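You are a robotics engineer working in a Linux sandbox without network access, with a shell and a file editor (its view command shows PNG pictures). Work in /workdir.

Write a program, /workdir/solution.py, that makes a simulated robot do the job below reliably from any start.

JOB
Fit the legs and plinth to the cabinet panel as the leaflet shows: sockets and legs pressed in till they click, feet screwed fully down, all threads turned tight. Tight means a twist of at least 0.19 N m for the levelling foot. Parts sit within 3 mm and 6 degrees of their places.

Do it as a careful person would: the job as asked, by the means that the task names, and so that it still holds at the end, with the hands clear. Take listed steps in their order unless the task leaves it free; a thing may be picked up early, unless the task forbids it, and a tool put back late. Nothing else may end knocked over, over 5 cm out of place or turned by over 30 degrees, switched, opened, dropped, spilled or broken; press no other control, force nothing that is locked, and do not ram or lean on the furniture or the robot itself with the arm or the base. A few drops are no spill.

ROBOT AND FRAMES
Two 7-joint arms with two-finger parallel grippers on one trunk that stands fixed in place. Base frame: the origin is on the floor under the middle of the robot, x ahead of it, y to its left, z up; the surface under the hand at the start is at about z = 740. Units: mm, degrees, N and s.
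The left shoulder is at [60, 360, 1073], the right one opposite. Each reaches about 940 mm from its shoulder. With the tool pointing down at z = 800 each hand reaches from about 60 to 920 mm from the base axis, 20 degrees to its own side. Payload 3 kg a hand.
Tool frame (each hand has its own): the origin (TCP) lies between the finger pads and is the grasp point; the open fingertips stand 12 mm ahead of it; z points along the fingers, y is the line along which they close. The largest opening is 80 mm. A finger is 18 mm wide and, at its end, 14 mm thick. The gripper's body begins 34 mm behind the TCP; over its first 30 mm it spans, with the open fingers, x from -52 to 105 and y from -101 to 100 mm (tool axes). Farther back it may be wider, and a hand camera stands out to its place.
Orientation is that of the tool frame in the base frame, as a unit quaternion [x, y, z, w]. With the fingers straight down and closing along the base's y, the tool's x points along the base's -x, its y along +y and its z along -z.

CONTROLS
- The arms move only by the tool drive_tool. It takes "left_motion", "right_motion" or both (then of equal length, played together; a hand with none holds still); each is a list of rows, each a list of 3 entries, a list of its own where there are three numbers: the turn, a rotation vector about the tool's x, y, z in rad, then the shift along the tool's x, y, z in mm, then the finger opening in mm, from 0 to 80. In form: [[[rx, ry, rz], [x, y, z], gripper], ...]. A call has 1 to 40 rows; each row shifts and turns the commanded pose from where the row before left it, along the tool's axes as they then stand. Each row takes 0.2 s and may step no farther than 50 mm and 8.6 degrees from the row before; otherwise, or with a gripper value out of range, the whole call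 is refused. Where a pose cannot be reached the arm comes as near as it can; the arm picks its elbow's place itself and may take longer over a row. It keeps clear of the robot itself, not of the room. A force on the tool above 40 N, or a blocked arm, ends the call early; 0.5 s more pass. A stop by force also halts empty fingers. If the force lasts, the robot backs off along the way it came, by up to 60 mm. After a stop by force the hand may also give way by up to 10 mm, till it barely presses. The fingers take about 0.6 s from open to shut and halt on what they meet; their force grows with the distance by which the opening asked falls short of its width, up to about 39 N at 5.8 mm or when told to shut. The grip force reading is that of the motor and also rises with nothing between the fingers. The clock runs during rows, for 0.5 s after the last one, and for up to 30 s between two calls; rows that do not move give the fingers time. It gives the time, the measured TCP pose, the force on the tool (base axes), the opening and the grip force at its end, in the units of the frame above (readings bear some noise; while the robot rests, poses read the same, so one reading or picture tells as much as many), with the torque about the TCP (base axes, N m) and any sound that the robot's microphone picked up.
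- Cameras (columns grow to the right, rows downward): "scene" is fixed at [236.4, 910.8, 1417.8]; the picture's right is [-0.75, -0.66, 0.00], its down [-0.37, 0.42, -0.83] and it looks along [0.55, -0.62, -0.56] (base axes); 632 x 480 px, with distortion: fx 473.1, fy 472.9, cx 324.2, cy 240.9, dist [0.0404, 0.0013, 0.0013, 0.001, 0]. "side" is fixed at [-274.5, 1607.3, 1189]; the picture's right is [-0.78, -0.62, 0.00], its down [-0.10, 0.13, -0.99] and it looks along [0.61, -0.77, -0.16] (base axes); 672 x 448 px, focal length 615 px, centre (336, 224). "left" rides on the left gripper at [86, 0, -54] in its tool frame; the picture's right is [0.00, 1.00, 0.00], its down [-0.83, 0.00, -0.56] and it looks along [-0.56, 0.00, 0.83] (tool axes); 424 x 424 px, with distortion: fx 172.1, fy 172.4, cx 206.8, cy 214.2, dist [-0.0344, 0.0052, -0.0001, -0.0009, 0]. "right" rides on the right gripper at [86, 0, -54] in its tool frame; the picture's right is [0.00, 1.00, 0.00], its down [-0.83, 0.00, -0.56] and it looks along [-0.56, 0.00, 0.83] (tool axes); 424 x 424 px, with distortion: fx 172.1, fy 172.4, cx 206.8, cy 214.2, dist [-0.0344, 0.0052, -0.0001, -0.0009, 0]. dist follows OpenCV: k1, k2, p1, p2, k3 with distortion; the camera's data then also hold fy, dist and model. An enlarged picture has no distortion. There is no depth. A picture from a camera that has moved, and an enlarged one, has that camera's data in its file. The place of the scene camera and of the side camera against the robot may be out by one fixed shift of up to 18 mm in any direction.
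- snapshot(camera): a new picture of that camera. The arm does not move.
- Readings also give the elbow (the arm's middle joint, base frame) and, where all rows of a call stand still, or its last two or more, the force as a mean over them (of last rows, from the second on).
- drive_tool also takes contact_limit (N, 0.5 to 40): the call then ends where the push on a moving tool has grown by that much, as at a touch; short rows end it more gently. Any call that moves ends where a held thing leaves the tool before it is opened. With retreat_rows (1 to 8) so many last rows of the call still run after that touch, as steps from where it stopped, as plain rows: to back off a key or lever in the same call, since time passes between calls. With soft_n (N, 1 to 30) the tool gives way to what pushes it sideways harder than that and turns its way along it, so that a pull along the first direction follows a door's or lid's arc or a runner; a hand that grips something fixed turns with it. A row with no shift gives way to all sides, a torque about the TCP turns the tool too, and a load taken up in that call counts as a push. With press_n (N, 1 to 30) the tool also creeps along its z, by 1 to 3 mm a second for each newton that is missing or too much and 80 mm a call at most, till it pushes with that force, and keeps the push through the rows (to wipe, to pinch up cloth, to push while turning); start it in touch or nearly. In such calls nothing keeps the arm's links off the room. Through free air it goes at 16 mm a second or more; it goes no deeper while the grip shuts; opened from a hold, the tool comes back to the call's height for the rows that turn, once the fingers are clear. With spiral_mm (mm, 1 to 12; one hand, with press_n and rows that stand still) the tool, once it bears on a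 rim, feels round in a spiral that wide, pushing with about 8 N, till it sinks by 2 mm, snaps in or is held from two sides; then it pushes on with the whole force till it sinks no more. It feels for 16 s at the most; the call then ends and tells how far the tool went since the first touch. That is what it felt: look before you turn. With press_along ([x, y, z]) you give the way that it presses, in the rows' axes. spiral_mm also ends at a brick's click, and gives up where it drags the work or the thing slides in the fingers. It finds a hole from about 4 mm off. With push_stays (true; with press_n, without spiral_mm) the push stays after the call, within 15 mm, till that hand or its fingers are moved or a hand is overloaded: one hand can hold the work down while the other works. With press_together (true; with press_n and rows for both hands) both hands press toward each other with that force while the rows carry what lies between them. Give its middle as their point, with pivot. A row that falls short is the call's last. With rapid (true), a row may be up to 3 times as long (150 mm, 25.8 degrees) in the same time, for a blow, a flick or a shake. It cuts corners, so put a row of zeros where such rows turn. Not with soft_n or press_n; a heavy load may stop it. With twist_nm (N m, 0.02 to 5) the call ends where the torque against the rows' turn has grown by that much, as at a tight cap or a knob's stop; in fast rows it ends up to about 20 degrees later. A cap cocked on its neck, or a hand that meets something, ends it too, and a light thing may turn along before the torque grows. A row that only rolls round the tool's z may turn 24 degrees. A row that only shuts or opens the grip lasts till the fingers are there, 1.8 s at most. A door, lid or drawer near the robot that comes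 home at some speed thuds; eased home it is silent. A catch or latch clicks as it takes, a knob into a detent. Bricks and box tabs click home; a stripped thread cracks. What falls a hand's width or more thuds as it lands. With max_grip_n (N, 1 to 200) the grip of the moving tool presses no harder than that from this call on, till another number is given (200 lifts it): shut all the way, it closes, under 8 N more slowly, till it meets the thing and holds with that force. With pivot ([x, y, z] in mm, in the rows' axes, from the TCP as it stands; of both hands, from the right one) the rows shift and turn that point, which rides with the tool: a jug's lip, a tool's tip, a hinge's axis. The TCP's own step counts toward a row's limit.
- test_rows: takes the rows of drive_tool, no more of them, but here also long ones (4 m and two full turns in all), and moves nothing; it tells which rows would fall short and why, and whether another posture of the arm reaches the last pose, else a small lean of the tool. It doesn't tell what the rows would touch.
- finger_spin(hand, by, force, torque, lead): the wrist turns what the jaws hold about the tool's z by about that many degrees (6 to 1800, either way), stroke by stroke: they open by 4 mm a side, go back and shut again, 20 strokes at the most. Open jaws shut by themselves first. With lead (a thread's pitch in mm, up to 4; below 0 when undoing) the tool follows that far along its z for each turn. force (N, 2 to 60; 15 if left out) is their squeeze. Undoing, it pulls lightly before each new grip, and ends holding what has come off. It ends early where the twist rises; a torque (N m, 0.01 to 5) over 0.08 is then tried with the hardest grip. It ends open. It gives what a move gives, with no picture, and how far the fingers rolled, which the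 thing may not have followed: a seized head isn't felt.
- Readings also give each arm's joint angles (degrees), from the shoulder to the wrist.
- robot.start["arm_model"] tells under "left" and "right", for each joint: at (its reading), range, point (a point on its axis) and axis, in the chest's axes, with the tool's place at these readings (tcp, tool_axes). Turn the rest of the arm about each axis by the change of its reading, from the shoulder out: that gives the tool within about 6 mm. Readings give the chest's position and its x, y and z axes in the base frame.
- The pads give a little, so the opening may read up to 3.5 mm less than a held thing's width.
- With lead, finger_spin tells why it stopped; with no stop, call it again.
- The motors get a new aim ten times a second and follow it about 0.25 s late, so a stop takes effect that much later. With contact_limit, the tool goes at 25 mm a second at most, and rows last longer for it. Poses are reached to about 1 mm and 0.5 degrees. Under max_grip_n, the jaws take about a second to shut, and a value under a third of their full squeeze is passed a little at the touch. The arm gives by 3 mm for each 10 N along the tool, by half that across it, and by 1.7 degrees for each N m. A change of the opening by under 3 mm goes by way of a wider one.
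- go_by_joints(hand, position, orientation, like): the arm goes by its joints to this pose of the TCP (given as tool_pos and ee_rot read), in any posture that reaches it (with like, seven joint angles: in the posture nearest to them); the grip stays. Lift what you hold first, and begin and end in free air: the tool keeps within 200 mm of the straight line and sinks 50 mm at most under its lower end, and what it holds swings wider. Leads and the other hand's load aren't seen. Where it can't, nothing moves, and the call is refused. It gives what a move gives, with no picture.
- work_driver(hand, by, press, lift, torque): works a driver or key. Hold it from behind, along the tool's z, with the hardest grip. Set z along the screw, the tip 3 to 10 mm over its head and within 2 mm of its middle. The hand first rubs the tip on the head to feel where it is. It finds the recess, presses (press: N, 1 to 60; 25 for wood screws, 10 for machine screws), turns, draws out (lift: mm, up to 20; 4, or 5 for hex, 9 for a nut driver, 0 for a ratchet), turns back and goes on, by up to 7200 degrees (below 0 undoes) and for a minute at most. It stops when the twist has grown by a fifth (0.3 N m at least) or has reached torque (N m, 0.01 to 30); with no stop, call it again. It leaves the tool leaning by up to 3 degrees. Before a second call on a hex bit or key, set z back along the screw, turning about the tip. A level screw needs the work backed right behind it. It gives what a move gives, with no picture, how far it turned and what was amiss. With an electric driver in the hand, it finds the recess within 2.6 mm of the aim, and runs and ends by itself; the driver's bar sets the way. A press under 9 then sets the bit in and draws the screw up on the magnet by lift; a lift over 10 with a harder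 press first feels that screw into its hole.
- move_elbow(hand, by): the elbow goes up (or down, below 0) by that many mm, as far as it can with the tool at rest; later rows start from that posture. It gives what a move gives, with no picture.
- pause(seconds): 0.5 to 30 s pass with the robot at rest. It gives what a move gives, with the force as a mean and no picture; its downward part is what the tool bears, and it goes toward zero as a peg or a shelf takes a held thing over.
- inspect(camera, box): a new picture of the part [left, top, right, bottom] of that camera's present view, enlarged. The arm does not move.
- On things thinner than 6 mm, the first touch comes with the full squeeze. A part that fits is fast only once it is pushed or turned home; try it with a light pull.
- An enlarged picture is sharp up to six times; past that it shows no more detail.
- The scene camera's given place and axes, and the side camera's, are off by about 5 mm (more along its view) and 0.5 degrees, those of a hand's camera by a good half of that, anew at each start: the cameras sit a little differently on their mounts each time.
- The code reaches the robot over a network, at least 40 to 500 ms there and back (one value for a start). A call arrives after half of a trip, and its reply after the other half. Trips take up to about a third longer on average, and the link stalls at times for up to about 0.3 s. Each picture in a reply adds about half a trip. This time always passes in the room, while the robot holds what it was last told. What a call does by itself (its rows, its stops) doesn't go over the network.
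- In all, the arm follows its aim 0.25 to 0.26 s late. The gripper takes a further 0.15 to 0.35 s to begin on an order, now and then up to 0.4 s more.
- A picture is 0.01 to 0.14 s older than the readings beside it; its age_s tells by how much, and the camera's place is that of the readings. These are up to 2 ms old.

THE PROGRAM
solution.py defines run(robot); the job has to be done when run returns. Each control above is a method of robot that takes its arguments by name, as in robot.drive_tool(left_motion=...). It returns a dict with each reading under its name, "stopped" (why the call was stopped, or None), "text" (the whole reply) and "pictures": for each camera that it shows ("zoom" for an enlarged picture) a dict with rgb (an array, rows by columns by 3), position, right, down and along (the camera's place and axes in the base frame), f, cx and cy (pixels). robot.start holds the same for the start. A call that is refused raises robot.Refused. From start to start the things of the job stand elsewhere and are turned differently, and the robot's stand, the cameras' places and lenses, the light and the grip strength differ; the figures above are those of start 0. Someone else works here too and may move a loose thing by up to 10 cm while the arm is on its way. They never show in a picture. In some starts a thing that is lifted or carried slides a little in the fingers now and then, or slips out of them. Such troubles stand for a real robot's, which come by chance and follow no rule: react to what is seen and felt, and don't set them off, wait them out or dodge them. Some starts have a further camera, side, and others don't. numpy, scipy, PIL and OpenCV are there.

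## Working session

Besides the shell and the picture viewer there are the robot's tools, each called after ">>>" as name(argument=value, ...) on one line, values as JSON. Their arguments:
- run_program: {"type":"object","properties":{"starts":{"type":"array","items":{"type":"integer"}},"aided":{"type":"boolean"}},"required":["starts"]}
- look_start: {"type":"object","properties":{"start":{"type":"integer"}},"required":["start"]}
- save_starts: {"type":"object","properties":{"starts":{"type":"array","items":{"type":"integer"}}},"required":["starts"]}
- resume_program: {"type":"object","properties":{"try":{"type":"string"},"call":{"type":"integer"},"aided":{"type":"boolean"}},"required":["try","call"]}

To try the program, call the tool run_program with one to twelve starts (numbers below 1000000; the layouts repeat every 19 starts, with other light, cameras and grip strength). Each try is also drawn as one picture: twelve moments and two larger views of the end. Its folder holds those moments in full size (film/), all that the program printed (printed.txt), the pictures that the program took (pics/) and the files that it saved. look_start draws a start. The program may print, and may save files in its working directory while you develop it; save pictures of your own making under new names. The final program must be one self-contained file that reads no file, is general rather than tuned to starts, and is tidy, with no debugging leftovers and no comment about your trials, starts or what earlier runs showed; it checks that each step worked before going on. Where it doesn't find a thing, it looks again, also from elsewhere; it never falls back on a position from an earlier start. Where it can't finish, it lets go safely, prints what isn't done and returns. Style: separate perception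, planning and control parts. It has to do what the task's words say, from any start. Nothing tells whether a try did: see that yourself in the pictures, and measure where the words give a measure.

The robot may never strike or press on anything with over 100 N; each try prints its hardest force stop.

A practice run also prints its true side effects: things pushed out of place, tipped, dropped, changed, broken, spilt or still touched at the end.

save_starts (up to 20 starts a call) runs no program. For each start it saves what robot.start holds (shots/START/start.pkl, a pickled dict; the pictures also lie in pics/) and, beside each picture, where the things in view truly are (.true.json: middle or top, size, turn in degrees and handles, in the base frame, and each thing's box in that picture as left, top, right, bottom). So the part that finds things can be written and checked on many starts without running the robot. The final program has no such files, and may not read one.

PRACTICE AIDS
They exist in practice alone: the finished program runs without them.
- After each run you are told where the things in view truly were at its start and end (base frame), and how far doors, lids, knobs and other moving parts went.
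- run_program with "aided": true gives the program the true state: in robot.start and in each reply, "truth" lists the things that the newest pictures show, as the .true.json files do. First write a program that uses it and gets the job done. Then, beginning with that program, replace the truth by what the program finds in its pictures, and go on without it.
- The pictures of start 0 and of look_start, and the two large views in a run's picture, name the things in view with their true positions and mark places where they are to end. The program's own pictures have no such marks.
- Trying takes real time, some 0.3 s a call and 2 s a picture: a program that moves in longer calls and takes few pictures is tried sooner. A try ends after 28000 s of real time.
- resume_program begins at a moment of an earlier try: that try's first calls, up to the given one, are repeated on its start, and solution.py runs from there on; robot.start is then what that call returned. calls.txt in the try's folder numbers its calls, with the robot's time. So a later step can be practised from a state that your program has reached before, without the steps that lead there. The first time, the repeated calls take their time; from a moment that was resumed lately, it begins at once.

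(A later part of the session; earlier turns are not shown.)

```bash
cd /workdir && cat dev/src/c_plan.py
```

```text
# ======================================================================================
# Planning
# ======================================================================================

FINGERS_DOWN = np.diag([-1.0, 1.0, -1.0])
FINGERTIP = 12.1
WORK_X, WORK_Y = 690.0, 200.0
CAMERA_PLACE = np.array([86.0, 0.0, -54.0])
HAND_SHAPE = Shape("hand", [Box((-52, -101, -110), (45, 101, -34)), Box((45, -28, -90), (106, 28, -34)),
                            Cylinder(88, -175, -110), Cylinder(60, -260, -175)])
LEG_SPACE = Shape("leg space", [Cylinder(33, -150, 5)])
HAND = HAND_SHAPE.surface(12)
HAND_PROFILE = cv2.convexHull(HAND[:, [0, 2]].astype(np.float32))[:, 0]
GRASP_ROOM, CARRY_ROOM, TRAVEL_ROOM = 7.0, 11.0, 22.0
NEARLY_UPRIGHT = 35.0


def tool_pose(position, yaw, lean=(0, 0, 0)):
    """Fingers down and the camera behind the heading yaw, then leant by a level rotation vector."""
    return Pose(position, turn(lean) @ turn(UP * yaw) @ FINGERS_DOWN)


def attitude(tool):
    """The yaw and the lean that tool_pose takes to give this pose."""
    lean = swing(-UP, tool.R[:, 2])
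    return bearing(-(turn(-lean) @ tool.R)[:, 0]), lean


def leaning(yaw, angle):
    """The lean that points the fingertips toward the heading yaw."""
    return heading(yaw - 90) * angle


def viewpoint(reach, target, yaw, height, lean=0.0):
    """A tool pose whose camera, height above the target, has it well clear of the fingers."""
    camera = target + UP * height - heading(yaw) * height * np.tan(np.radians(20 + lean))
    for _ in range(3):
        yaw, lean = bearing(target - camera), np.degrees(np.arctan2(apart(target, camera), height)) - 20
        tool = tool_pose((0, 0, 0), yaw, leaning(yaw, lean))
        tool = reach.pulled_in(tool.shifted(camera - tool(CAMERA_PLACE)))
        camera = tool(CAMERA_PLACE)
    return tool


class Reach:
    """What one arm can reach: its wrist stays within an arm's length and within its range of roll."""

    LENGTH, WRIST_BACK, WRIST_ASIDE = 716.0, 207.0, 88.0

    def __init__(self, start, side):
        model = start["arm_model"][side]
        self.shoulder = np.array(start["chest position"]) + np.array(model["point"][0]) @ np.array(start["chest axes"])
        low, high = model["range"][6]
        self.mirror = 1 if side == "left" else -1
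        self.roll_middle = (low + high) / 2 * self.mirror
        self.roll_range = (high - low) / 2

    def wrist(self, tool):
        along = tool.R[:, 2]
        point = tool.p - along * self.WRIST_BACK
        inward = self.shoulder - point
        inward -= along * (inward @ along)
        return point + inward / np.linalg.norm(inward) * self.WRIST_ASIDE

    def slack(self, tool):
        return self.LENGTH - np.linalg.norm(self.wrist(tool) - self.shoulder)

    def roll(self, tool):
        """The wrist's roll, from the middle of its range."""
        return wrap(attitude(tool)[0] - bearing(tool.p - self.shoulder) - self.roll_middle)

    def easy_posture(self, tool):
        """Rough joint angles for this pose with the elbow up and no joint wound round."""
        return [-self.mirror * bearing(tool.p - self.shoulder), 20, 0, 95, 0, 60,
                self.mirror * (self.roll(tool) + self.roll_middle)]

    def allows(self, tool, slack=0.0):
        return self.slack(tool) >= slack and abs(self.roll(tool)) < self.roll_range - 20

    def pulled_in(self, tool):
        """The nearest pose at the same height that is within the arm's length."""
        inward = heading(bearing(self.shoulder - tool.p))
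        for _ in range(20):
            if self.slack(tool) >= 0:
                break
            tool = tool.shifted(inward * (0.5 - self.slack(tool)))
        return tool

    def between(self, start, end, step, angle_step):
        """Poses from start (left out) to end, with the wrist rolling the way that its range allows."""
        (yaw0, lean0), (yaw1, lean1) = attitude(start), attitude(end)
        expected = self.roll(end) - self.roll(start) + wrap(bearing(end.p - self.shoulder) - bearing(start.p - self.shoulder))
        change = wrap(yaw1 - yaw0)
        if abs(change) > 25:
            change += 360 * round((expected - change) / 360)
        angle = np.hypot(change, np.linalg.norm(lean1 - lean0)) * 1.05
        count = int(max(1, np.ceil(np.linalg.norm(end.p - start.p) / step), np.ceil(angle / angle_step)))
        return [tool_pose(start.p + (end.p - start.p) * t, yaw0 + change * t, lean0 + (lean1 - lean0) * t)
                for t in np.arange(1, count + 1) / count]


@dataclass(eq=False)
class Thing:
    shape: Shape
    pose: Pose

    def distance(self, points):
        return self.shape.whole.distance(self.pose.inverse()(points))

    @property
    def points(self):
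        return self.pose(self.shape.whole.points)

    @property
    def middle(self):
        return self.pose(-UP * SPECS[self.shape].length / 2)


class Bench:
    """What is known of the table: the panel, the parts on it, the loose parts and the racks."""

    def __init__(self):
        self.panel = None
        self.fitted = {}
        self.loose = []
        self.racks = []

    @property
    def table(self):
        return self.panel.p[2] - PANEL_THICKNESS if self.panel else TABLE

    def seat(self, shape, station):
        """Where a part belongs; a clip's head and the plinth's brackets face each other."""
        height = UP * SPECS[shape].seated
        if shape is PLINTH:
            return self.panel * Pose.level(height + [0, PLINTH_OFFSET, 0], 180)
        return self.panel * Pose.level(STATIONS[station] + height, 90 if shape is CLIP else 0)

    def plinth_spot(self):
        """Where the plinth stands out of the way, beyond its stand."""
        stand = self.racks[-1].pose
        return Pose.level((stand.p[0], stand.p[1] - 150, self.table + SPECS[PLINTH].length), stand.yaw)

    def on_panel(self, point):
        return PANEL.distance(self.panel.inverse()(point) * [1, 1, 0] - UP) < 0

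    def floor(self, points):
        """The height of the table or the panel under each point."""
        inside = (abs(self.panel.inverse()(points)[..., :2]) < PANEL.solids[0].high[:2] - 2).all(-1)
        return self.table + inside * PANEL_THICKNESS

    def lacking(self, held):
        """The parts of the kit that are neither fitted, nor held, nor known to lie somewhere."""
        known = [shape for shape, _ in self.fitted] + [thing.shape for thing in self.loose + held]
        return [shape for shape, count in KIT.items() for _ in range(count - known.count(shape))]

    def assembly(self):
        return [Thing(PANEL, self.panel)] + [Thing(shape, self.panel * place) for (shape, _), place in self.fitted.items()]

    def assembly_shape(self):
        """The panel with its parts and its empty holes as one shape."""
        solids, lines = list(PANEL.solids), []
        for (shape, _), place in self.fitted.items():
            if shape in (SOCKET, LEG, FOOT):
                solids += [solid.shifted(place.p) for solid in shape.solids]
        for station, centre in enumerate(STATIONS):
            if (SOCKET, station) not in self.fitted:
                lines += [line + centre for line in HOLE_PAIR.lines]
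        return Shape("panel", solids, lines, 360)

    def mark_fitted(self, shape, station):
        self.fitted[shape, station] = self.panel.inverse() * self.seat(shape, station)

    def finished(self):
        """The space that the legs will take up."""
        return [Thing(LEG_SPACE, self.seat(FOOT, station)) for station in range(len(STATIONS))]

    def fixtures(self):
        return self.racks + (self.assembly() if self.panel else [])

    def obstacles(self, *without):
        return [thing for thing in self.loose + self.fixtures() if thing not in without]

    def add(self, shape, pose):
        """Note a loose part; one that stands is made level, and hidden pegs follow the rack or socket they are in."""
        if shape is CLIP and pose.tilt > 90:
            pose = pose * Pose(-UP * SPECS[CLIP].length, turn([180, 0, 0]))
        thing = Thing(shape, pose)
        if pose.tilt < 3:
            middle, yaw = thing.middle, pose.yaw
            tip = pose(-UP * (SPECS[shape].length - 4))
            holder = next((other for other in self.fixtures() if other.distance(tip) < 0), None)
            if holder and shape is LEG:
                yaw = holder.pose.yaw
            elif holder in self.racks and shape is SOCKET:
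                yaw = holder.pose.yaw + 90 + wrap(yaw - holder.pose.yaw, 90)
            thing.pose = Pose.level(middle + UP * SPECS[shape].length / 2, yaw)
        self.loose.append(thing)


def row_of(things, shape):
    """A level frame along the row in which the parts of this shape stand, and the row's half length."""
    points = np.array([thing.pose.p for thing in things if thing.shape is shape])
    ends = max(itertools.combinations(points, 2), key=lambda pair: apart(*pair))
    return Pose.level((ends[0] + ends[1]) / 2, wrap(bearing(ends[1] - ends[0]), 180)), apart(*ends) / 2


def racks_under(things, table):
    """The racks of the sockets and the legs, and the plinth's stand."""
    (sockets, socket_span), (legs, leg_span) = row_of(things, SOCKET), row_of(things, LEG)
    racks = [(sockets, socket_span + 34, 32, 18), (legs, leg_span + 27, 22, 25)]
    racks += [(thing.pose, 77, 32, 26) for thing in things if thing.shape is PLINTH]
    return [Thing(Shape("rack", [block(x, y, -height, 0)]), Pose((*pose.p[:2], table + height), pose.R))
            for pose, x, y, height in racks]


@functools.cache
def finger_points(opening):
    half = opening / 2
    finger = np.vstack([Box((-9, half, -12), (9, half + 14, 12)).surface(6),
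                        Box((-12, half, -34), (12, half + 26, -14)).surface(8)])
    return np.vstack([finger, finger * [1, -1, 1]])


def arm_points(reach, tool):
    """Points on the hand, the wrist and the forearm."""
    wrist = reach.wrist(tool)
    along = (reach.shoulder - wrist) / np.linalg.norm(reach.shoulder - wrist)
    girth = np.array([np.cross(along, UP) * a - UP * b for a, b in ((0, 65), (50, 45), (-50, 45), (68, 0), (-68, 0))])
    return np.vstack([tool(HAND), *(wrist + along * s + girth for s in range(-30, 240, 15))])


def clearance(points, things, table, cap):
    """How far the points stay from the things and the table, up to cap."""
    nearest = min(cap, points[:, 2].min() - table)
    for thing in things:
        close = points[points[:, 2] < thing.points[:, 2].max() + max(nearest, 0) + 1]
        if len(close):
            nearest = min(nearest, thing.distance(close).min())
    return nearest


def safe_height(points, things, table, room):
    """The least lift, which may be negative, that keeps the points room away from the things and the table."""
    lift = table + room - points[:, 2].min()
    while (gap := clearance(points + UP * lift, things, table, room)) < room - 1:
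        lift += max(room - gap, 3)
    return lift


def plan_route(reach, start, goal, opening, load, things, table):
    """Waypoints up, across and down. An empty hand keeps one height; a load is kept as low as the way allows."""
    poses = [start] + (reach.between(start, goal, 14, 7) if load else reach.between(start, goal, 30, 8))
    heights = []
    for pose in poses:
        hand = np.vstack([arm_points(reach, pose), pose(finger_points(round(opening)))])
        lift = safe_height(hand, things, table, CARRY_ROOM + 5 if load else TRAVEL_ROOM)
        if load:
            swaying = np.vstack([pose(load.points) + sway for sway in circle(9, 0, 4)])
            lift = max(lift, safe_height(swaying, things, table, CARRY_ROOM))
        heights.append(pose.p[2] + lift)
    heights[0], heights[-1] = max(heights[0], start.p[2]), max(heights[-1], goal.p[2])
    index = np.arange(len(poses))
    heights = (np.array(heights) - (28 if load else 0) * abs(index[:, None] - index)).max(1)
    route = [reach.pulled_in(pose.raised(height - pose.p[2])) for pose, height in zip(poses, heights)]
    return (route if load else [route[0], route[-1]]) + [goal]


def between_pads(shape, place):
    """Where the closing pads bring a part that lay at place in the tool frame."""
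    across = bearing(place.R[1])
    if shape in (SOCKET, PLINTH):
        across -= wrap(across, 90)
    place = Pose(R=turn(swing(place.R @ heading(across), (0, 1, 0)))) * place
    return place.shifted([0, -place.p[1], 0])


class Grasp:
    """A way to take a thing. It can then be let go in the attitude release, and comes to rest at the tilt rest."""

    def __init__(self, thing, tool, width=None, opening=None, final=False):
        spec, place = SPECS[thing.shape], tool.inverse() * thing.pose
        self.thing, self.tool, self.final = thing, tool, final
        self.width, self.opening = width or spec.width, opening or spec.opening
        self.load = Thing(thing.shape, between_pads(thing.shape, place))
        self.overhang = max(0.0, -place(thing.shape.points)[:, 2].min())
        self.release, self.rest = tool * self.load.pose, 0.0
        if final:
            self.release = self.release.turned(-swing(UP, self.release.R[:, 2]))

    def moved(self, pose):
        """The same grasp on the thing at another pose."""
        tool = pose * self.thing.pose.inverse() * self.tool
        return Grasp(Thing(self.thing.shape, pose), tool, self.width, self.opening, self.final)

    def back(self, gap):
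        """The tool drawn back along its axis till the TCP is gap from the thing."""
        return self.tool.shifted(-self.tool.R[:, 2] * (self.overhang + gap))

    def in_reach(self, reach, slack=0.0):
        return reach.allows(self.tool, slack) and reach.allows(self.back(48), -2)

    def room(self, reach, things, table):
        """How far the hand stays from the things on its way in; the fingers may come 5 mm nearer."""
        tools = (self.tool, self.back(17), self.back(48))
        fingers = np.vstack([tool(finger_points(self.opening)) for tool in tools])
        arm = np.vstack([arm_points(reach, tool) for tool in tools[::2]])
        return min(clearance(fingers, things, table, 15) + 5, clearance(arm, things, table, 20))


def upright_grasps(reach, thing, final):
    """Groups of grasps from the thing's top, the least leant first; a final grasp is one that can also fit it."""
    shape, pose = thing.shape, thing.pose
    point, tilt = pose(-UP * SPECS[shape].depth), swing(UP, pose.R[:, 2])
    outward, facing = bearing(point - reach.shoulder), pose.turned(-tilt).yaw
    if shape is FOOT:
        yaws = [outward + offset for offset in range(0, 360, 15)]
    elif shape is CLIP:
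        yaws = [facing + side + offset for offset in (0, -20, 20, -40, 40) for side in ((0,) if final else (0, 180))]
    else:
        yaws = [facing + offset for offset in range(0, 360, 90 if shape is LEG else 180)]
    for angle in (0, 1.5, 3, 4.5) if shape in (SOCKET, LEG) else (0,):
        yield [Grasp(thing, tool_pose(point, yaw, tilt).turned(leaning(outward, angle)), final=final) for yaw in yaws]
    if not final:
        for angle, short in [(angle, 0) for angle in range(5, 45, 6)] + [(42, 4), (48, 4), (48, 8)]:
            tools = [tool_pose(point, yaw, leaning(yaw, sign * angle)) for yaw in yaws for sign in (-1, 1)]
            yield [Grasp(thing, tool.shifted(-tool.R[:, 2] * short)) for tool in tools]


def depth_below(profile, leans):
    """How far points (tool x and z) reach below the TCP at each lean about the closing line."""
    return (profile @ [np.sin(np.radians(leans)), np.cos(np.radians(leans))]).max(0)


def plan_release(grasp):
    """Choose the attitude, as near upright as the table allows the hand, in which to let go; gives its cost."""
    load, tilts = grasp.load, np.arange(-180, 180)
    leans = wrap(np.degrees(np.arctan2(-load.pose.R[0, 2], -load.pose.R[2, 2])) + tilts)
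    floor = depth_below(load.points[:, [0, 2]], leans)
    tips = depth_below(np.array([[-9, FINGERTIP], [9, FINGERTIP]]), leans)
    free = (abs(leans) < 65) & (depth_below(HAND_PROFILE, leans) < floor - GRASP_ROOM - 1) & (tips < floor - 3)
    for rest, least, most in SPECS[load.shape].rests:
        costs = np.where(free & (abs(tilts) >= least) & (abs(tilts) <= most),
                         10 * rest + 2 * abs(abs(tilts) - rest) + abs(leans) / 2, np.inf)
        if costs.min() < np.inf:
            yaw = attitude(grasp.tool)[0]
            grasp.release = tool_pose((0, 0, 0), yaw, leaning(yaw, leans[costs.argmin()])) * load.pose
            grasp.rest = rest
            return costs.min()
    return np.inf


def righting_grasps(thing, table, rolls=(0, -12, 12, -22, 22)):
    """Groups of grasps on a thing that has toppled; those that turn it farthest toward upright come first."""
    shape, pose = thing.shape, thing.pose
    if shape is SOCKET:
        yaws = [bearing(axis) + side for axis in pose.R.T[:2] if abs(axis[2]) < 0.72 for side in (-90, 90)]
    elif 20 < pose.tilt < 160:
        yaws = [bearing(pose.R[:, 2]) + side for side in (0, 180)]
    else:
        yaws, rolls = range(0, 360, 20), (0,)
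    rated = []
    for yaw, lean, roll in itertools.product(yaws, range(-60, 61, 5), rolls):
        pointing = tool_pose((0, 0, 0), yaw, leaning(yaw, lean) + leaning(yaw + 90, roll))
        for (depth, width), short in itertools.product(SPECS[shape].pinches, (0, 4, 8)):
            tool = pointing.shifted(pose(-UP * depth) - pointing.R[:, 2] * short)
            if (HAND @ tool.R[2]).min() + tool.p[2] < table + GRASP_ROOM:
                continue
            grasp = Grasp(thing, tool, width, width + 20)
            shut = np.vstack([finger_points(width + 3), rectangle(50, 0, -32), circle(10, -32, 4)])
            if grasp.load.distance(shut).min() > 0 and thing.distance(tool(finger_points(grasp.opening))).min() > 2:
                twist = (tool * grasp.load.pose).angle_to(pose)
                off_middle = abs(depth - SPECS[shape].length / 2)
                cost = plan_release(grasp) + abs(lean) / 2 + abs(roll) + 2 * twist + 2 * short + off_middle / 2
                rated += [(cost // 8, grasp)] if cost < np.inf else []
    rated.sort(key=lambda entry: entry[0])
    return [[grasp for _, grasp in group] for _, group in itertools.groupby(rated, lambda entry: entry[0])]


def grasp_groups(reach, thing, table, final):
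    if final:
        return upright_grasps(reach, thing, True) if thing.pose.tilt < NEARLY_UPRIGHT else []
    return upright_grasps(reach, thing, False) if thing.pose.tilt < 1 else righting_grasps(thing, table)


def free_grasps(reach, groups, things, table):
    """Of each group, the grasp within reach that has the most room and turns the wrist least."""
    for group in groups:
        rated = []
        for grasp in group:
            room = grasp.room(reach, things, table) if grasp.in_reach(reach) else 0
            if room > GRASP_ROOM:
                skew = abs(wrap(grasp.load.pose.yaw, 180)) if grasp.thing.shape is CLIP else 0
                rated.append((room - abs(reach.roll(grasp.tool) + reach.roll_middle) / 30 - skew / 5, grasp))
        if rated:
            yield max(rated, key=lambda entry: entry[0])[1]


def plan_grasp(reach, thing, things, table, final=True):
    return next(free_grasps(reach, grasp_groups(reach, thing, table, final), things, table), None)


def tool_for(reach, seat, load):
    """The tool pose that puts the load on its seat, turned as its symmetry and the wrist allow best."""
    period = {SOCKET: 180, LEG: 90, FOOT: 15}.get(load.shape, 360)
    options = [seat * Pose.level((0, 0, 0), yaw) * load.pose.inverse() for yaw in range(0, 360, period)]
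    options = [tool for tool in options if reach.allows(tool, -1)]
    return min(options, key=lambda tool: tool.angle_to(tool_pose(tool.p, 0)), default=None)


def on_table(shape, pose, spot):
    """The pose shifted so that the part stands on the table with its middle over the spot."""
    thing = Thing(shape, pose)
    return pose.shifted(spot - [*thing.middle[:2], thing.points[:, 2].min()])


def free_spots(bench, things, near_y, near_x):
    """Points on the table that are clear of the things, the roomiest and handiest first."""
    rack_y = max(rack.pose.p[1] for rack in bench.racks)
    spots = np.array([(x, y, bench.table) for x in np.arange(near_x, WORK_X + 100, 20)
                      for y in np.arange(-330, rack_y + 280, 20)])
    room = np.min([thing.distance(spots + UP * 5) for thing in things], 0)
    cost = -np.minimum(room, 115) + abs(spots[:, 0] - near_x - 50) / 5 + abs(spots[:, 1] - near_y) / 50
    return [spots[index] for index in np.argsort(cost) if room[index] > 50]


def plan_spot(carrier, grasp, reaches, bench, reserved):
    """A pose on the table, off the reserved space, at which to let go so that the next grasp has room."""
    shape, table, fetcher = grasp.thing.shape, bench.table, reaches[0]
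    things = bench.obstacles(grasp.thing)
    later = things + bench.finished() * (shape in (CLIP, FOOT))
    carried = Grasp(Thing(shape, grasp.release), grasp.release * grasp.load.pose.inverse(), grasp.width, grasp.opening)
    tilt = swing(UP, grasp.release.R[:, 2])
    resting = on_table(shape, grasp.release.turned(tilt * (grasp.rest / max(grasp.release.tilt, 1e-6) - 1)), UP * table)
    toppled = grasp.rest > NEARLY_UPRIGHT
    onward = [option for group in (righting_grasps(Thing(shape, resting), table, (0,)) if toppled else [])
              for option in group if option.rest < grasp.rest][:24]
    for spot in free_spots(bench, things + list(reserved), grasp.tool.p[1], WORK_X - (50 if grasp.rest else 100)):
        if not toppled and not fetcher.allows(tool_pose(spot + UP * SPECS[shape].length, 0), 12):
            continue
        for yaw in (0, 30, -30, 60, -60, 90, -90, 120, -120, 150, -150, 180):
            placing = carried.moved(on_table(shape, grasp.release.turned(UP * yaw), spot))
            if not (placing.in_reach(carrier, 5) and carrier.allows(placing.tool.raised(60))
                    and placing.room(carrier, things, -np.inf) > 14):
                continue
            left = Thing(shape, on_table(shape, resting.turned(UP * yaw), spot))
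            if toppled:
                options = [option.moved(left.pose) for option in onward]
                if any(option.in_reach(reach, 12) and option.room(reach, things, -np.inf) > 16
                       for option in options for reach in reaches):
                    return placing.thing.pose
            elif plan_grasp(fetcher, left, later, table):
                return placing.thing.pose
    return None


def plan_relay(reaches, thing, bench, reserved):
    """(reach, grasp, pose to let go at) that brings the thing nearest to where the first arm can fit it, or None."""
    things, plans = bench.obstacles(thing), []
    for reach, final in ((reaches[0], True), (reaches[1], False), (reaches[0], False)):
        groups = grasp_groups(reach, thing, bench.table, final)
        for grasp in itertools.islice(free_grasps(reach, groups, things, bench.table), 3):
            placed = plan_spot(reach, grasp, reaches, bench, reserved)
            if placed:
                plans.append((reach, grasp, placed))
                break
        if plans and plans[-1][1].rest == 0:
            break
    return min(plans, key=lambda plan: plan[1].rest, default=None)


def in_the_way(reaches, thing, bench):
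    """The fewest loose things that have to go before a hand can take this one, or None if that does not help."""
    others, best = [other for other in bench.loose if other is not thing and apart(other.pose.p, thing.pose.p) < 400], None
    for reach in reaches:
        groups = grasp_groups(reach, thing, bench.table, False)
        for grasp in free_grasps(reach, groups, bench.fixtures(), bench.table):
            blockers = [other for other in others if grasp.room(reach, [other], bench.table) <= GRASP_ROOM]
            best = blockers if best is None or len(blockers) < len(best) else best
    return best


def shut_in(reaches, bench):
    """The loose clips and feet that no hand could take, in any order, once the legs stand."""
    stuck = [thing for thing in bench.loose if thing.shape in (CLIP, FOOT)]
    fixed = bench.fixtures() + bench.finished()
    for thing in sorted(stuck, key=lambda thing: thing.pose.p[0]) * 2:
        others = [other for other in stuck if other is not thing]
        if thing in stuck and any(plan_grasp(reach, thing, fixed + others, bench.table, False) for reach in reaches[::-1]):
            stuck = others
    return stuck


def panel_path(start, end, pivot_x):
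    """Panel poses: slide to the place where it is turned, turn, slide on."""
    spot = np.array([pivot_x, end.p[1], start.p[2]])
    change = wrap(end.yaw - start.yaw)
    stops = [(start.p, 0.0), (spot, 0.0), (spot, change), (end.p, change)]
    poses = []
    for (p0, yaw0), (p1, yaw1) in zip(stops, stops[1:]):
        count = int(max(np.ceil(apart(p0, p1) / 8), np.ceil(abs(yaw1 - yaw0) / 3)))
        poses += [Pose.level(p0 + (p1 - p0) * t, start.yaw + yaw0 + (yaw1 - yaw0) * t)
                  for t in np.arange(1, count + 1) / max(count, 1)]
    return poses


def work_pose(bench):
    """Where the left hand reaches all four legs upright and the right hand the plinth's edge."""
    rack_edge = min(rack.pose.p[1] - 32 for rack in bench.racks if rack.pose.p[1] > bench.panel.p[1])
    return Pose.level((WORK_X, min(WORK_Y, rack_edge - np.hypot(150, 120) - 10), bench.panel.p[2]), 180)


@dataclass
class Drag:
    station: int
    handle: Pose
    pivot_x: float
    path: list
    blockers: list


def plan_drag(reach, bench, stations):
    """How to pull the panel to its work pose by a socket, with the fewest loose parts in the way."""
    height = SPECS[SOCKET].seated - SPECS[SOCKET].depth
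    goal, rim, best = work_pose(bench), PANEL.surface(9), None
    for pivot_x in np.linspace(goal.p[0], bench.panel.p[0] + 30, 7):
        path = panel_path(bench.panel, goal, pivot_x)
        swept = np.vstack([pose(rim[rim[:, 2] == -9]) for pose in path])
        gaps = [thing.distance(swept).min() for thing in bench.loose]
        blockers = [thing for thing, gap in zip(bench.loose, gaps) if gap < 9]
        for station, yaw in itertools.product(stations, (0, 180)):
            handle = tool_pose(STATIONS[station] + UP * height, yaw)
            if all(reach.allows(pose * handle, 8) for pose in path):
                roll = max(abs(reach.roll(pose * handle)) for pose in path)
                cost = 100 * len(blockers) - min([gap for gap in gaps if gap >= 9] + [25]) + roll / 20
                if best is None or cost < best[0]:
                    best = cost, Drag(station, handle, pivot_x, path, blockers)
```

```bash
cd /workdir && cat dev/src/e_job.py
```

```text
# ======================================================================================
# The job
# ======================================================================================

PARKING = {"left": (600, 700, 1040), "right": (690, -480, 1040)}
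LOOKOUTS = {"left": [(660, 520, 1020), (760, 380, 1020), (680, 200, 1020)],
            "right": [(660, -20, 1020), (740, -120, 1020), (620, -130, 1020)]}
LOOKOUT_CHANGES = [((0, 0, 0), 0), ((20, 70, -30), 40), ((20, -70, -30), -40)]
CALIBRATION_VIEWS = {"left": [(70, 230, -15), (0, 200, 15), (-80, 210, 0), (-160, 210, 0)],
                     "right": [(20, 210, 0), (85, 200, 15), (150, 210, 0)]}
SEARCH_AREA = (540, -300), (1000, 780)
STRAY_AREA = (530, -500), (965, 900)
PLINTH_STATIONS = (2, 3)
NUDGES = [(np.zeros(3), 0)] + [(heading(angle) * 1.3, 0) for angle in (0, 180, 90, 270)]
TWISTS = [(np.zeros(3), angle) for angle in (4, -4, 8, -8)]
THREAD_PITCH, FOOT_TORQUE = 3.0, 0.28
PAD_TWIST = 2.0
ATTEMPTS = 6


class Missing(Failure):
    """A part is not where it was last seen."""


class Job:
    def __init__(self, robot):
        self.arms = self.left, self.right = Arm(robot, "left"), Arm(robot, "right")
        self.reaches = [arm.reach for arm in self.arms]
        self.bench = Bench()
        self.lookout_changes = itertools.cycle(LOOKOUT_CHANGES)

    # ---- getting about

    def route(self, arm, goal):
        return plan_route(arm.reach, arm.aim, goal, arm.width, arm.load, self.bench.obstacles(), self.bench.table)

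    def carry(self, arm, goal):
        """Take a load slowly to goal; if it brushes against something, see how it hangs and go on."""
        for _ in range(3):
            try:
                return arm.move(*self.route(arm, goal), step=32, rest=0, contact_limit=4)
            except Blocked:
                self.rise(arm, 25)
                self.watch_load(arm)
        raise Blocked(f"the {arm.load.shape.name} keeps meeting something")

    def go(self, arm, goal):
        if arm.load:
            self.carry(arm, goal)
        else:
            arm.move(*self.route(arm, goal), step=45)
        arm.trim(0.5)

    def park(self, arm):
        if apart(arm.aim.p, PARKING[arm.side]) > 20:
            self.go(arm, tool_pose(PARKING[arm.side], *((0,) if arm.load is None else attitude(arm.aim))))

    def travel(self, arm, goal):
        self.park(self.right if arm is self.left else self.left)
        if arm.wound_up and not arm.load:
            self.park(arm)
            arm.unwind()
        self.go(arm, goal)

    def rise(self, arm, height):
        arm.move(arm.reach.pulled_in(arm.aim.raised(height)), step=15)

    def release(self, arm, opening, height):
        """Open the fingers and draw them back along the tool."""
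        arm.load = None
        arm.grip(opening)
        arm.move(arm.aim.shifted(-arm.aim.R[:, 2] * height), step=15)

    # ---- looking

    def look(self, arm, points=None, things=()):
        """A view that knows of the load and these things as standing in the way."""
        view = arm.look(points)
        view.screens += [(thing.shape, thing.pose) for thing in things if thing.shape in SPECS]
        if arm.load:
            view.screens.append((arm.load.shape, arm.pose * arm.load.pose))
        return view

    def close_up(self, arm, shape, pose):
        others = [thing for thing in self.bench.obstacles()
                  if thing.shape is not shape or np.linalg.norm(thing.pose.p - pose.p) > 20]
        return self.look(arm, np.vstack([pose(shape.points) + shift for shift in circle(8, 0, 4)]), others)

    def tour(self, arm, poses, points=None, things=()):
        views = []
        for pose in poses:
            self.travel(arm, pose)
            views.append(self.look(arm, points, things))
        return views

    def look_around(self, arm, change, things=()):
        shift, yaw = change
        if not arm.load:
            arm.opening = 80.0
        return self.tour(arm, [tool_pose(np.add(place, shift), yaw) for place in LOOKOUTS[arm.side]], None, things)

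    def touch_panel(self):
        """Take the panel's height by touch."""
        arm, panel = self.left, self.bench.panel
        tool = tool_pose(panel.p + UP * FINGERTIP, 0)
        arm.opening = 0.0
        self.travel(arm, tool.raised(40))
        arm.move(tool.raised(12))
        if arm.feel(tool.raised(-12), 5) < 2:
            raise Failure("the panel is not under the fingers")
        self.bench.panel = panel.raised(arm.pose.p[2] - tool.p[2])
        self.rise(arm, 20)
        arm.opening = 80.0

    def calibrate_camera(self, arm, panel_doubt):
        views = self.tour(arm, [viewpoint(arm.reach, self.bench.panel.p, *view) for view in CALIBRATION_VIEWS[arm.side]])
        panel = find_panel(views[-1:], self.bench.panel.p - 300, self.bench.panel.p + 300, self.bench.panel.p[2])
        if panel is None or apart(panel.p, self.bench.panel.p) < 15:
            panel = self.bench.panel
        for reach in (14, 3):
            sightings = sight_holes(panel, views, reach)
            if len(sightings) < 12:
                raise Failure("the panel's holes do not show clearly")
            mount, panel, error = calibrate(panel, sightings, panel_doubt)
            for view in views:
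                view.camera = view.given * mount
        if error > 0.6:
            raise Failure("the views of the panel do not agree")
        arm.mount, self.bench.panel = mount, panel

    def survey(self):
        """Find the panel, check both cameras against its holes, and find the parts as they are laid out."""
        self.bench, change = Bench(), next(self.lookout_changes)
        bench, left_views = self.bench, self.look_around(self.left, change)
        bench.panel = find_panel(left_views, *SEARCH_AREA, TABLE + PANEL_THICKNESS)
        if bench.panel is None:
            raise Failure("the panel is not in sight")
        self.touch_panel()
        self.calibrate_camera(self.left, 20)
        self.calibrate_camera(self.right, 0.2)
        for view in left_views:
            view.camera = view.given * self.left.mount
        right_views = self.look_around(self.right, change)
        tops = {shape: bench.table + SPECS[shape].lying for shape in SIGNATURES}
        found = [Thing(shape, pose) for shape, pose in find_parts(tops, left_views + right_views, *SEARCH_AREA)
                 if not bench.on_panel(pose.p)]
        things = [Thing(PLINTH, self.seek_plinth(right_views))]
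        for shape in SIGNATURES:
            alike = [thing for thing in found if thing.shape is shape][:KIT[shape]]
            if len(alike) < KIT[shape] and shape in (SOCKET, LEG):
                raise Failure(f"a {shape.name} is not in sight")
            things += alike
        bench.racks = racks_under(things, bench.table)
        for thing in things:
            bench.add(thing.shape, thing.pose)
        self.seek_lacking()

    def seek_plinth(self, views):
        pose = find_plinth(views, (580, -440), (900, 0), self.bench.table + SPECS[PLINTH].lying)
        if pose is None:
            raise Failure("the plinth is not in sight")
        return refine(PLINTH, pose, views, (5, 5, 5, 0, 0, 2), (6, 4, 3, 2))[0]

    def seek_lacking(self):
        """Look for the parts that have fallen or been moved."""
        bench = self.bench
        for shape in bench.lacking([arm.load for arm in self.arms if arm.load]):
            change = next(self.lookout_changes)
            if shape is PLINTH:
                bench.add(PLINTH, self.seek_plinth(self.look_around(self.right, change)))
                continue
            views = [view for arm in self.arms for view in self.look_around(arm, change, bench.obstacles())]
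            if not any(self.examine(shape, place) for place in strays(shape, views, *STRAY_AREA, bench.table)):
                raise Failure(f"a {shape.name} is not in sight")

    def examine(self, shape, place):
        """Look at a place from three sides; if such a part lies there, note how."""
        bench, length = self.bench, SPECS[shape].length
        arm = min(self.arms, key=lambda arm: apart(place, arm.reach.shoulder))
        outward, radius = bearing(place - arm.reach.shoulder), 40 + length / 2
        space = place + np.vstack([circle(radius, -20, 8), circle(0.7 * radius, 35, 8), UP * length])
        if not arm.load:
            arm.opening = 80.0
        poses = [viewpoint(arm.reach, place, outward + side, 220, 22) for side in (-80, 0, 80)]
        pose, quality = Tumbled(shape, self.tour(arm, poses, space, bench.obstacles()), bench.floor).find(place)
        if quality < 0.28 or any(thing.distance(Thing(shape, pose).middle) < 0 for thing in bench.loose):
            return False
        bench.add(shape, pose)
        return True

    def find_panel_again(self, reach, spin):
        bench = self.bench
        views = self.tour(self.left, [viewpoint(self.left.reach, bench.panel.p, 0, 330)])
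        pose, quality = locate(bench.assembly_shape(), bench.panel, views, reach, spin)
        if quality < 0.3:
            raise Failure("the panel is not where it was left")
        bench.panel = pose

    def sight(self, arm, shape, guess, spin=0.0, reach=7.0):
        pose, quality = locate(shape, guess, [self.close_up(arm, shape, guess)], reach, spin)
        if quality < 0.3:
            raise Missing(f"the {shape.name} is not where it was expected")
        return pose

    def sight_load(self, arm):
        """The load's place in the fingers, or None if it does not show."""
        load = arm.load
        guess = arm.pose * load.pose
        pose, quality = locate_held(load.shape, guess, arm.look(guess(load.shape.whole.points * 1.1)))
        return arm.pose.inverse() * pose if quality > 0.3 else None

    def watch_load(self, arm):
        """Note it if the load has moved in the fingers; gives how far."""
        place = self.sight_load(arm) or arm.load.pose
        shift = np.linalg.norm(place.p - arm.load.pose.p)
        if shift > 4 or place.angle_to(arm.load.pose) > 4:
            arm.load.pose = place
        return shift

    def check_load(self, arm):
        place = self.sight_load(arm)
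        if place is None:
            raise Failure(f"the {arm.load.shape.name} does not show in the fingers")
        arm.load.pose = place

    # ---- loose parts

    def final_grasp(self, arm, thing):
        return plan_grasp(arm.reach, thing, self.bench.obstacles(thing), self.bench.table)

    def close_on(self, arm, grasp):
        """Bring the fingers round a part and shut them; gives the tool's pose at that moment."""
        name = grasp.thing.shape.name
        arm.move(grasp.back(28), step=20)
        arm.home_in(grasp.back(17), 1.8)
        if arm.feel(grasp.tool, 6, step=5) > 3.5:
            raise Missing(f"the fingers met something on their way to the {name}")
        tool = arm.pose
        arm.grip(0)
        if abs(arm.width - grasp.width) > 3.5:
            raise Missing(f"the fingers did not close on the {name}")
        return tool

    def pick(self, arm, grasp):
        thing = grasp.thing
        arm.opening = grasp.opening
        self.travel(arm, grasp.back(48))
        try:
            seen = self.sight(arm, thing.shape, thing.pose, {CLIP: 12, SOCKET: 4, PLINTH: 2}.get(thing.shape, 0))
            if thing.shape is PLINTH:
                seen = seen * Pose(((seen.inverse() * thing.pose).p[0], 0, 0))
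            grasp = grasp.moved(seen)
            tool = self.close_on(arm, grasp)
        except Missing:
            self.bench.loose.remove(thing)
            raise
        self.bench.loose.remove(thing)
        arm.grasp, arm.load = grasp, Grasp(grasp.thing, tool).load
        self.rise(arm, 20)
        if grasp.final and self.watch_load(arm) > 8:
            arm.feel(grasp.tool, 3)
            self.bench.loose.append(grasp.thing)
            self.release(arm, grasp.opening, 30)
            self.pick(arm, grasp)

    def set_down(self, arm, pose):
        """Lower the load till it touches at this pose and let go; if it is not upright, see how it comes to lie."""
        load, tool = arm.load, pose * arm.load.pose.inverse()
        self.travel(arm, tool.raised(28))
        arm.close_in(tool, (25, 22))
        if arm.feel(tool.raised(-7), 3) < 1:
            raise Failure(f"there is nothing under the {load.shape.name}")
        rest = arm.pose * load.pose
        rest = Thing(load.shape, rest.raised(pose.p[2] - rest.p[2]))
        if pose.tilt < 1:
            self.bench.add(rest.shape, rest.pose)
        self.release(arm, arm.grasp.opening, arm.grasp.overhang + 40)
        if pose.tilt >= 1 and not self.examine(rest.shape, rest.middle):
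            raise Missing(f"the {rest.shape.name} is not where it was put")

    def put_back(self, arm):
        """Set a load down, on a free spot if it can stand there, else where it came from."""
        if not arm.load:
            return
        if arm.load.shape is PLINTH:
            spot = self.bench.plinth_spot()
        else:
            spot = arm.grasp.final and plan_spot(arm.reach, arm.grasp, self.reaches, self.bench, ())
        self.set_down(arm, spot or arm.grasp.thing.pose)

    def empty_hands(self):
        for arm in self.arms:
            self.put_back(arm)

    def plinth(self):
        return next(thing for thing in self.bench.loose if thing.shape is PLINTH)

    def pick_plinth(self):
        grasp = self.final_grasp(self.right, self.plinth())
        if grasp is None:
            raise Failure("there is no room to grasp the plinth")
        self.pick(self.right, grasp)

    def move_plinth_aside(self):
        """Stand the plinth beyond everything else, unless it is there already; gives whether it was moved."""
        if apart(self.plinth().pose.p, self.bench.plinth_spot().p) < 40:
            return False
        self.pick_plinth()
        self.put_back(self.right)
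        return True

    def relay(self, thing, reserved=()):
        """Move a part, and right it, toward where the left hand can take it; gives whether there was a way."""
        plan = plan_relay(self.reaches, thing, self.bench, reserved)
        if plan:
            reach, grasp, pose = plan
            arm = self.arms[self.reaches.index(reach)]
            self.pick(arm, grasp)
            self.set_down(arm, pose)
        return bool(plan)

    def make_room(self, thing, reserved=()):
        """Move something that keeps the hands from this part; gives whether anything was moved."""
        keep_out = Thing(Shape("space", [Cylinder(130, -200, 200)]), Pose(thing.middle))
        for other in in_the_way(self.reaches, thing, self.bench) or ():
            if self.move_plinth_aside() if other.shape is PLINTH else self.relay(other, [*reserved, keep_out]):
                return True
        return self.move_plinth_aside()

    def clear_away(self, thing, reserved=()):
        while not self.relay(thing, reserved):
            if not self.make_room(thing, reserved):
                raise Failure(f"a {thing.shape.name} cannot be moved out of the way")

    def work_toward(self, shape):
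        """Take such a part in the left hand or do one thing that helps to; those that have fallen come first."""
        things = sorted((thing for thing in self.bench.loose if thing.shape is shape),
                        key=lambda thing: apart(thing.pose.p, self.left.reach.shoulder))
        fallen = [thing for thing in things if thing.pose.tilt > 1 or self.bench.on_panel(thing.middle)]
        for group in (fallen, [thing for thing in things if thing not in fallen]):
            grasp = next(filter(None, (self.final_grasp(self.left, thing) for thing in group)), None)
            if grasp:
                return self.pick(self.left, grasp)
            if any(self.relay(thing) for thing in group):
                return None
        if not any(self.make_room(thing) for thing in things):
            raise Failure(f"no {shape.name} can be brought within reach")

    def fetch(self, shape):
        """Have a part of this shape in the left hand, grasped so that it can be fitted."""
        for arm in self.arms:
            if arm.load and not (arm.load.shape is shape and arm.grasp.final):
                self.put_back(arm)
        for _ in range(10):
            if self.left.load:
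                return
            self.work_toward(shape)
        raise Failure(f"no {shape.name} could be fetched")

    # ---- fitting

    def sight_station(self, base, station):
        """Look at the holes or the part at this station and correct the panel's place by it."""
        bench = self.bench
        guess = bench.panel * Pose(STATIONS[station]) if base is HOLE_PAIR else bench.seat(base, station)
        bench.panel = bench.panel.shifted(self.sight(self.left, base, guess).p - guess.p)

    def line_up(self, shape, station, base, drop):
        """Hold the load above its base on the panel, look at both, and give the tool pose that seats it."""
        arm, bench = self.left, self.bench
        seat = bench.seat(shape, station)
        tool = tool_for(arm.reach, seat, arm.load)
        if tool is None:
            raise Failure(f"the place of the {shape.name} is out of reach")
        turned = seat.inverse() * tool * arm.load.pose
        self.travel(arm, arm.reach.pulled_in(tool.raised(drop + SPECS[shape].hover)))
        self.check_load(arm)
        self.sight_station(base, station)
        return bench.seat(shape, station) * turned * arm.load.pose.inverse()

    def enter(self, tool, drop, slack):
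        """Lower the load the last drop mm, to within slack of tool, feeling about if it lands on the rim.

        A socket that will not go in is taken to have its pegs the other way round.
        """
        arm = self.left
        arm.close_in(tool, (drop + 22, drop + 12, drop + 6))
        arm.heard = ""
        for shift, twist in NUDGES + TWISTS * (arm.load.shape is LEG):
            nudged = tool.shifted(shift).turned(UP * twist)
            arm.settle(nudged.raised(drop + 3), 0.25)
            if arm.feel(nudged, 7) > slack:
                arm.press(11)
            if arm.pose.p[2] - tool.p[2] < slack:
                return
            arm.move(Pose(arm.pose.p + UP * 4, arm.aim.R))
        self.rise(arm, drop + 20)
        if arm.load.shape is SOCKET:
            arm.load.pose = arm.load.pose * Pose.level((0, 0, 0), 90)
        raise Failure(f"the {arm.load.shape.name} did not go in")

    def click_in(self, shape, station, base, drop):
        """Push a part in; gives whether it clicked at its proper depth."""
        arm, bench = self.left, self.bench
        self.fetch(shape)
        tool = self.line_up(shape, station, base, drop)
        self.enter(tool, drop, 8.5)
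        arm.press(26)
        arm.relax()
        bench.panel = bench.panel.shifted((arm.pose.p - tool.p) * [1, 1, 0])
        bench.mark_fitted(shape, station)
        home = "snap" in arm.heard and abs(arm.pose.p[2] - tool.p[2]) < 2
        self.release(arm, SPECS[shape].opening, SPECS[shape].depth + 24)
        return home

    def press_home(self, shape, station, force, opening=0.0):
        """Push on a fitted part with the fingertips; their height then tells whether it is home."""
        arm = self.left
        top = self.bench.seat(shape, station)
        tool = tool_pose(top.p + UP * FINGERTIP, top.yaw + 90 * round((attitude(arm.aim)[0] - top.yaw) / 90))
        if apart(arm.aim.p, tool.p) > 10 or arm.aim.p[2] > tool.p[2] + 25:
            tool = tool_pose(tool.p, top.yaw + 180)
            self.travel(arm, tool.raised(40))
        arm.move(tool.raised(14))
        arm.grip(opening)
        arm.feel(tool.raised(-3 - force / 1.6), force, step=1.2)
        excess = arm.pose.p[2] - tool.p[2]
        self.rise(arm, 45)
        if abs(excess) > 1.8:
            raise Failure(f"the {shape.name} stands {excess:.1f} mm too high")

    def fit_socket(self, station):
        if (SOCKET, station) not in self.bench.fitted:
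            self.click_in(SOCKET, station, HOLE_PAIR, 11)
        self.press_home(SOCKET, station, 25, opening=12)

    def fit_first_socket(self):
        """Fit the socket by which the panel can be pulled to where both hands can work on it."""
        drag = plan_drag(self.left.reach, self.bench, [station for _, station in self.bench.fitted] or range(4))
        if drag is None:
            raise Failure("the panel is out of reach")
        self.fit_socket(drag.station)

    def move_panel(self):
        arm, bench = self.left, self.bench
        drag = plan_drag(arm.reach, bench, [station for _, station in bench.fitted])
        if drag is None:
            raise Failure("the panel is out of reach")
        self.empty_hands()
        for thing in drag.blockers:
            self.clear_away(thing, [Thing(PANEL, pose) for pose in drag.path[::4] + drag.path[-1:]])
        arm.opening = SPECS[SOCKET].opening
        self.travel(arm, (bench.panel * drag.handle).raised(50))
        self.sight_station(SOCKET, drag.station)
        self.close_on(arm, Grasp(Thing(SOCKET, bench.seat(SOCKET, drag.station)), bench.panel * drag.handle))
        path = panel_path(bench.panel, drag.path[-1], drag.pivot_x)
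        twist = np.clip(wrap(path[-1].yaw - bench.panel.yaw) / 4, -PAD_TWIST, PAD_TWIST)
        try:
            arm.move(*[(pose * drag.handle).turned(UP * twist).raised(1) for pose in path], rest=0, contact_limit=25)
        finally:
            pulled = arm.pose.turned(-UP * twist) * drag.handle.inverse()
            bench.panel = Pose.level((*pulled.p[:2], bench.panel.p[2]), pulled.yaw)
        self.release(arm, SPECS[SOCKET].opening, 45)
        self.find_panel_again(20, 8)

    def free_the_parts(self):
        """Move the parts that the legs would shut in."""
        self.empty_hands()
        for _ in range(3):
            if not any(self.relay(thing, self.bench.finished()) for thing in shut_in(self.reaches, self.bench)):
                return

    def fit_leg(self, station):
        if (LEG, station) in self.bench.fitted or not self.click_in(LEG, station, SOCKET, 20):
            self.press_home(LEG, station, 20)
        else:
            self.rise(self.left, 20)

    def sight_clip(self, station):
        arm, seat = self.left, self.bench.seat(CLIP, station)
        self.travel(arm, viewpoint(arm.reach, seat.p, seat.yaw + 180, 210, 10))
        return self.sight(arm, CLIP, seat, 12)

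    def fit_clip(self, station):
        arm = self.left
        if (CLIP, station) not in self.bench.fitted:
            self.fetch(CLIP)
            free_fall = SPECS[LEG].seated - SPECS[CLIP].seated - 31
            tool = self.line_up(CLIP, station, LEG, free_fall + 49).raised(free_fall)
            arm.move(tool.raised(56), step=20)
            self.enter(tool, 19, 4)
            self.release(arm, 50, 60)
            self.bench.mark_fitted(CLIP, station)
        self.sight_clip(station)

    def fit_foot(self, station):
        arm, spec = self.left, SPECS[FOOT]
        if (FOOT, station) in self.bench.fitted:
            tool = tool_pose(self.bench.seat(FOOT, station).p - UP * 2, 0)
            arm.opening = spec.opening
            self.travel(arm, tool.raised(50))
            arm.feel(tool, 6, step=5)
        else:
            self.fetch(FOOT)
            tool = self.line_up(FOOT, station, LEG, 28)
            self.enter(tool.raised(8), 20, 10)
            self.bench.mark_fitted(FOOT, station)
            slide, arm.load = arm.load.pose.p[2] + spec.depth, None
            if slide > 3:
                arm.grip(spec.opening)
                arm.move(arm.aim.raised(-slide), step=5)
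        tight = any(arm.screw(1800, FOOT_TORQUE, THREAD_PITCH) for _ in range(3))
        self.release(arm, 80, 30)
        if not tight:
            raise Failure("the foot did not come tight")
        self.press_home(FOOT, station, 5)

    def plinth_seat(self):
        """The plinth's seat as the rings of the two clips give it."""
        rings = [self.sight_clip(station).p for station in PLINTH_STATIONS]
        middle = Pose.level((rings[0] + rings[1]) / 2, bearing(rings[0] - rings[1]))
        return middle * Pose((0, -CLIP_REACH - 6.5, SPECS[PLINTH].seated - SPECS[CLIP].seated))

    def watch_plinth(self, guess):
        """The plinth's pose as the left camera sees it from across the panel."""
        view = self.close_up(self.left, PLINTH, guess)
        view.screens.append((HAND_SHAPE, self.right.pose))
        pose, quality = locate_board(guess, view)
        if quality < 0.3:
            raise Failure("the plinth does not show where it should be")
        if self.right.load:
            self.right.load.pose = self.right.pose.inverse() * pose
        return pose

    def leave_plinth(self, seat):
        self.release(self.right, 30, 50)
        self.bench.add(PLINTH, seat)
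        pose = self.watch_plinth(seat)
        if not is_seated(pose, seat):
            self.plinth().pose = pose
            raise Failure("the plinth did not stay in its place")
        self.bench.loose.remove(self.plinth())
        self.bench.mark_fitted(PLINTH, 0)

    def fit_plinth(self):
        """Bring the plinth down beside the feet, lay it against the clips' heads, and slide it down on them."""
        arm = self.right
        seat = self.plinth_seat()
        along, inward = seat.R[:, 0], seat.R[:, 1]
        if not arm.load:
            self.pick_plinth()
        self.travel(arm, seat.shifted(-inward * 35).raised(30) * arm.load.pose.inverse())
        self.go(self.left, viewpoint(self.left.reach, seat.p - UP * 70, bearing(-inward), 240, 30))
        self.watch_plinth(arm.pose * arm.load.pose)
        for nudge in (0, 1.5, -1.5, 3, -3):
            for gap, gain in ((15, 0.5), (9, 0.5), (5, 0.35)):
                arm.settle(seat.shifted(-inward * gap).raised(30) * arm.load.pose.inverse(), gain)
            self.watch_plinth(arm.pose * arm.load.pose)
            tool = seat.shifted(along * nudge + inward) * arm.load.pose.inverse()
            arm.settle(tool.raised(28), 0)
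            arm.feel(tool.raised(-2), 6)
            pose = self.watch_plinth(arm.pose * arm.load.pose)
            if is_seated(pose, seat.shifted(along * nudge)):
                arm.move(Pose(arm.pose.p - inward * 0.5 + along * ((seat.p - pose.p) @ along), arm.aim.R))
                return self.leave_plinth(seat)
            arm.move(tool.raised(32), step=5)
        arm.move(tool.shifted(-inward * 35).raised(32), step=10)
        raise Failure("the plinth did not slide onto the clips")

    # ---- the whole

    def steps(self):
        yield "finding the parts", self.survey
        yield "the first socket", self.fit_first_socket
        yield "moving the panel", self.move_panel
        yield "freeing the parts", self.free_the_parts
        for name, fit, stations in (("socket", self.fit_socket, range(4)), ("leg", self.fit_leg, (2, 0, 3, 1)),
                                    ("clip", self.fit_clip, PLINTH_STATIONS), ("foot", self.fit_foot, (2, 0, 3, 1))):
            for station in stations:
                yield f"{name} {station + 1}", functools.partial(fit, station)
        yield "the plinth", self.fit_plinth

    def withdraw(self, arm):
        """Lift a hand clear, opening it if it is not carrying anything."""
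        if arm.aim.p[2] < 1000:
            if not arm.load and arm.opening == 0:
                arm.grip(min(80.0, arm.width + 12))
            self.rise(arm, min(120, 1000 - arm.aim.p[2]))

    def attempt(self, name, step):
        """Do a step; after a trouble, draw back, look at everything again and repeat it."""
        for count in range(ATTEMPTS):
            try:
                if count:
                    self.withdraw(self.left)
                    self.withdraw(self.right)
                    if step != self.survey:
                        self.find_panel_again(120, 40)
                        if count % 2 == 0:
                            self.empty_hands()
                        self.seek_lacking()
                step()
                return True
            except Failure as trouble:
                print(f"{name}: {trouble}")
        return False

    def work(self):
        """Do the steps in their order; gives the names of those that are not done."""
        steps = list(self.steps())
        for done, (name, step) in enumerate(steps):
            if not self.attempt(name, step):
                return [name for name, _ in steps[done:]]
        return []

    def finish(self):
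        """Put back what is still held and take both hands away."""
        for arm in self.arms:
            for action in (self.withdraw, self.put_back, self.withdraw, self.park):
                try:
                    action(arm)
                except Failure as trouble:
                    print(f"clearing the {arm.side} hand: {trouble}")


def run(robot):
    job = Job(robot)
    not_done = job.work()
    job.finish()
    print("Not done: " + ", ".join(not_done) if not_done else "All parts are fitted.")
```

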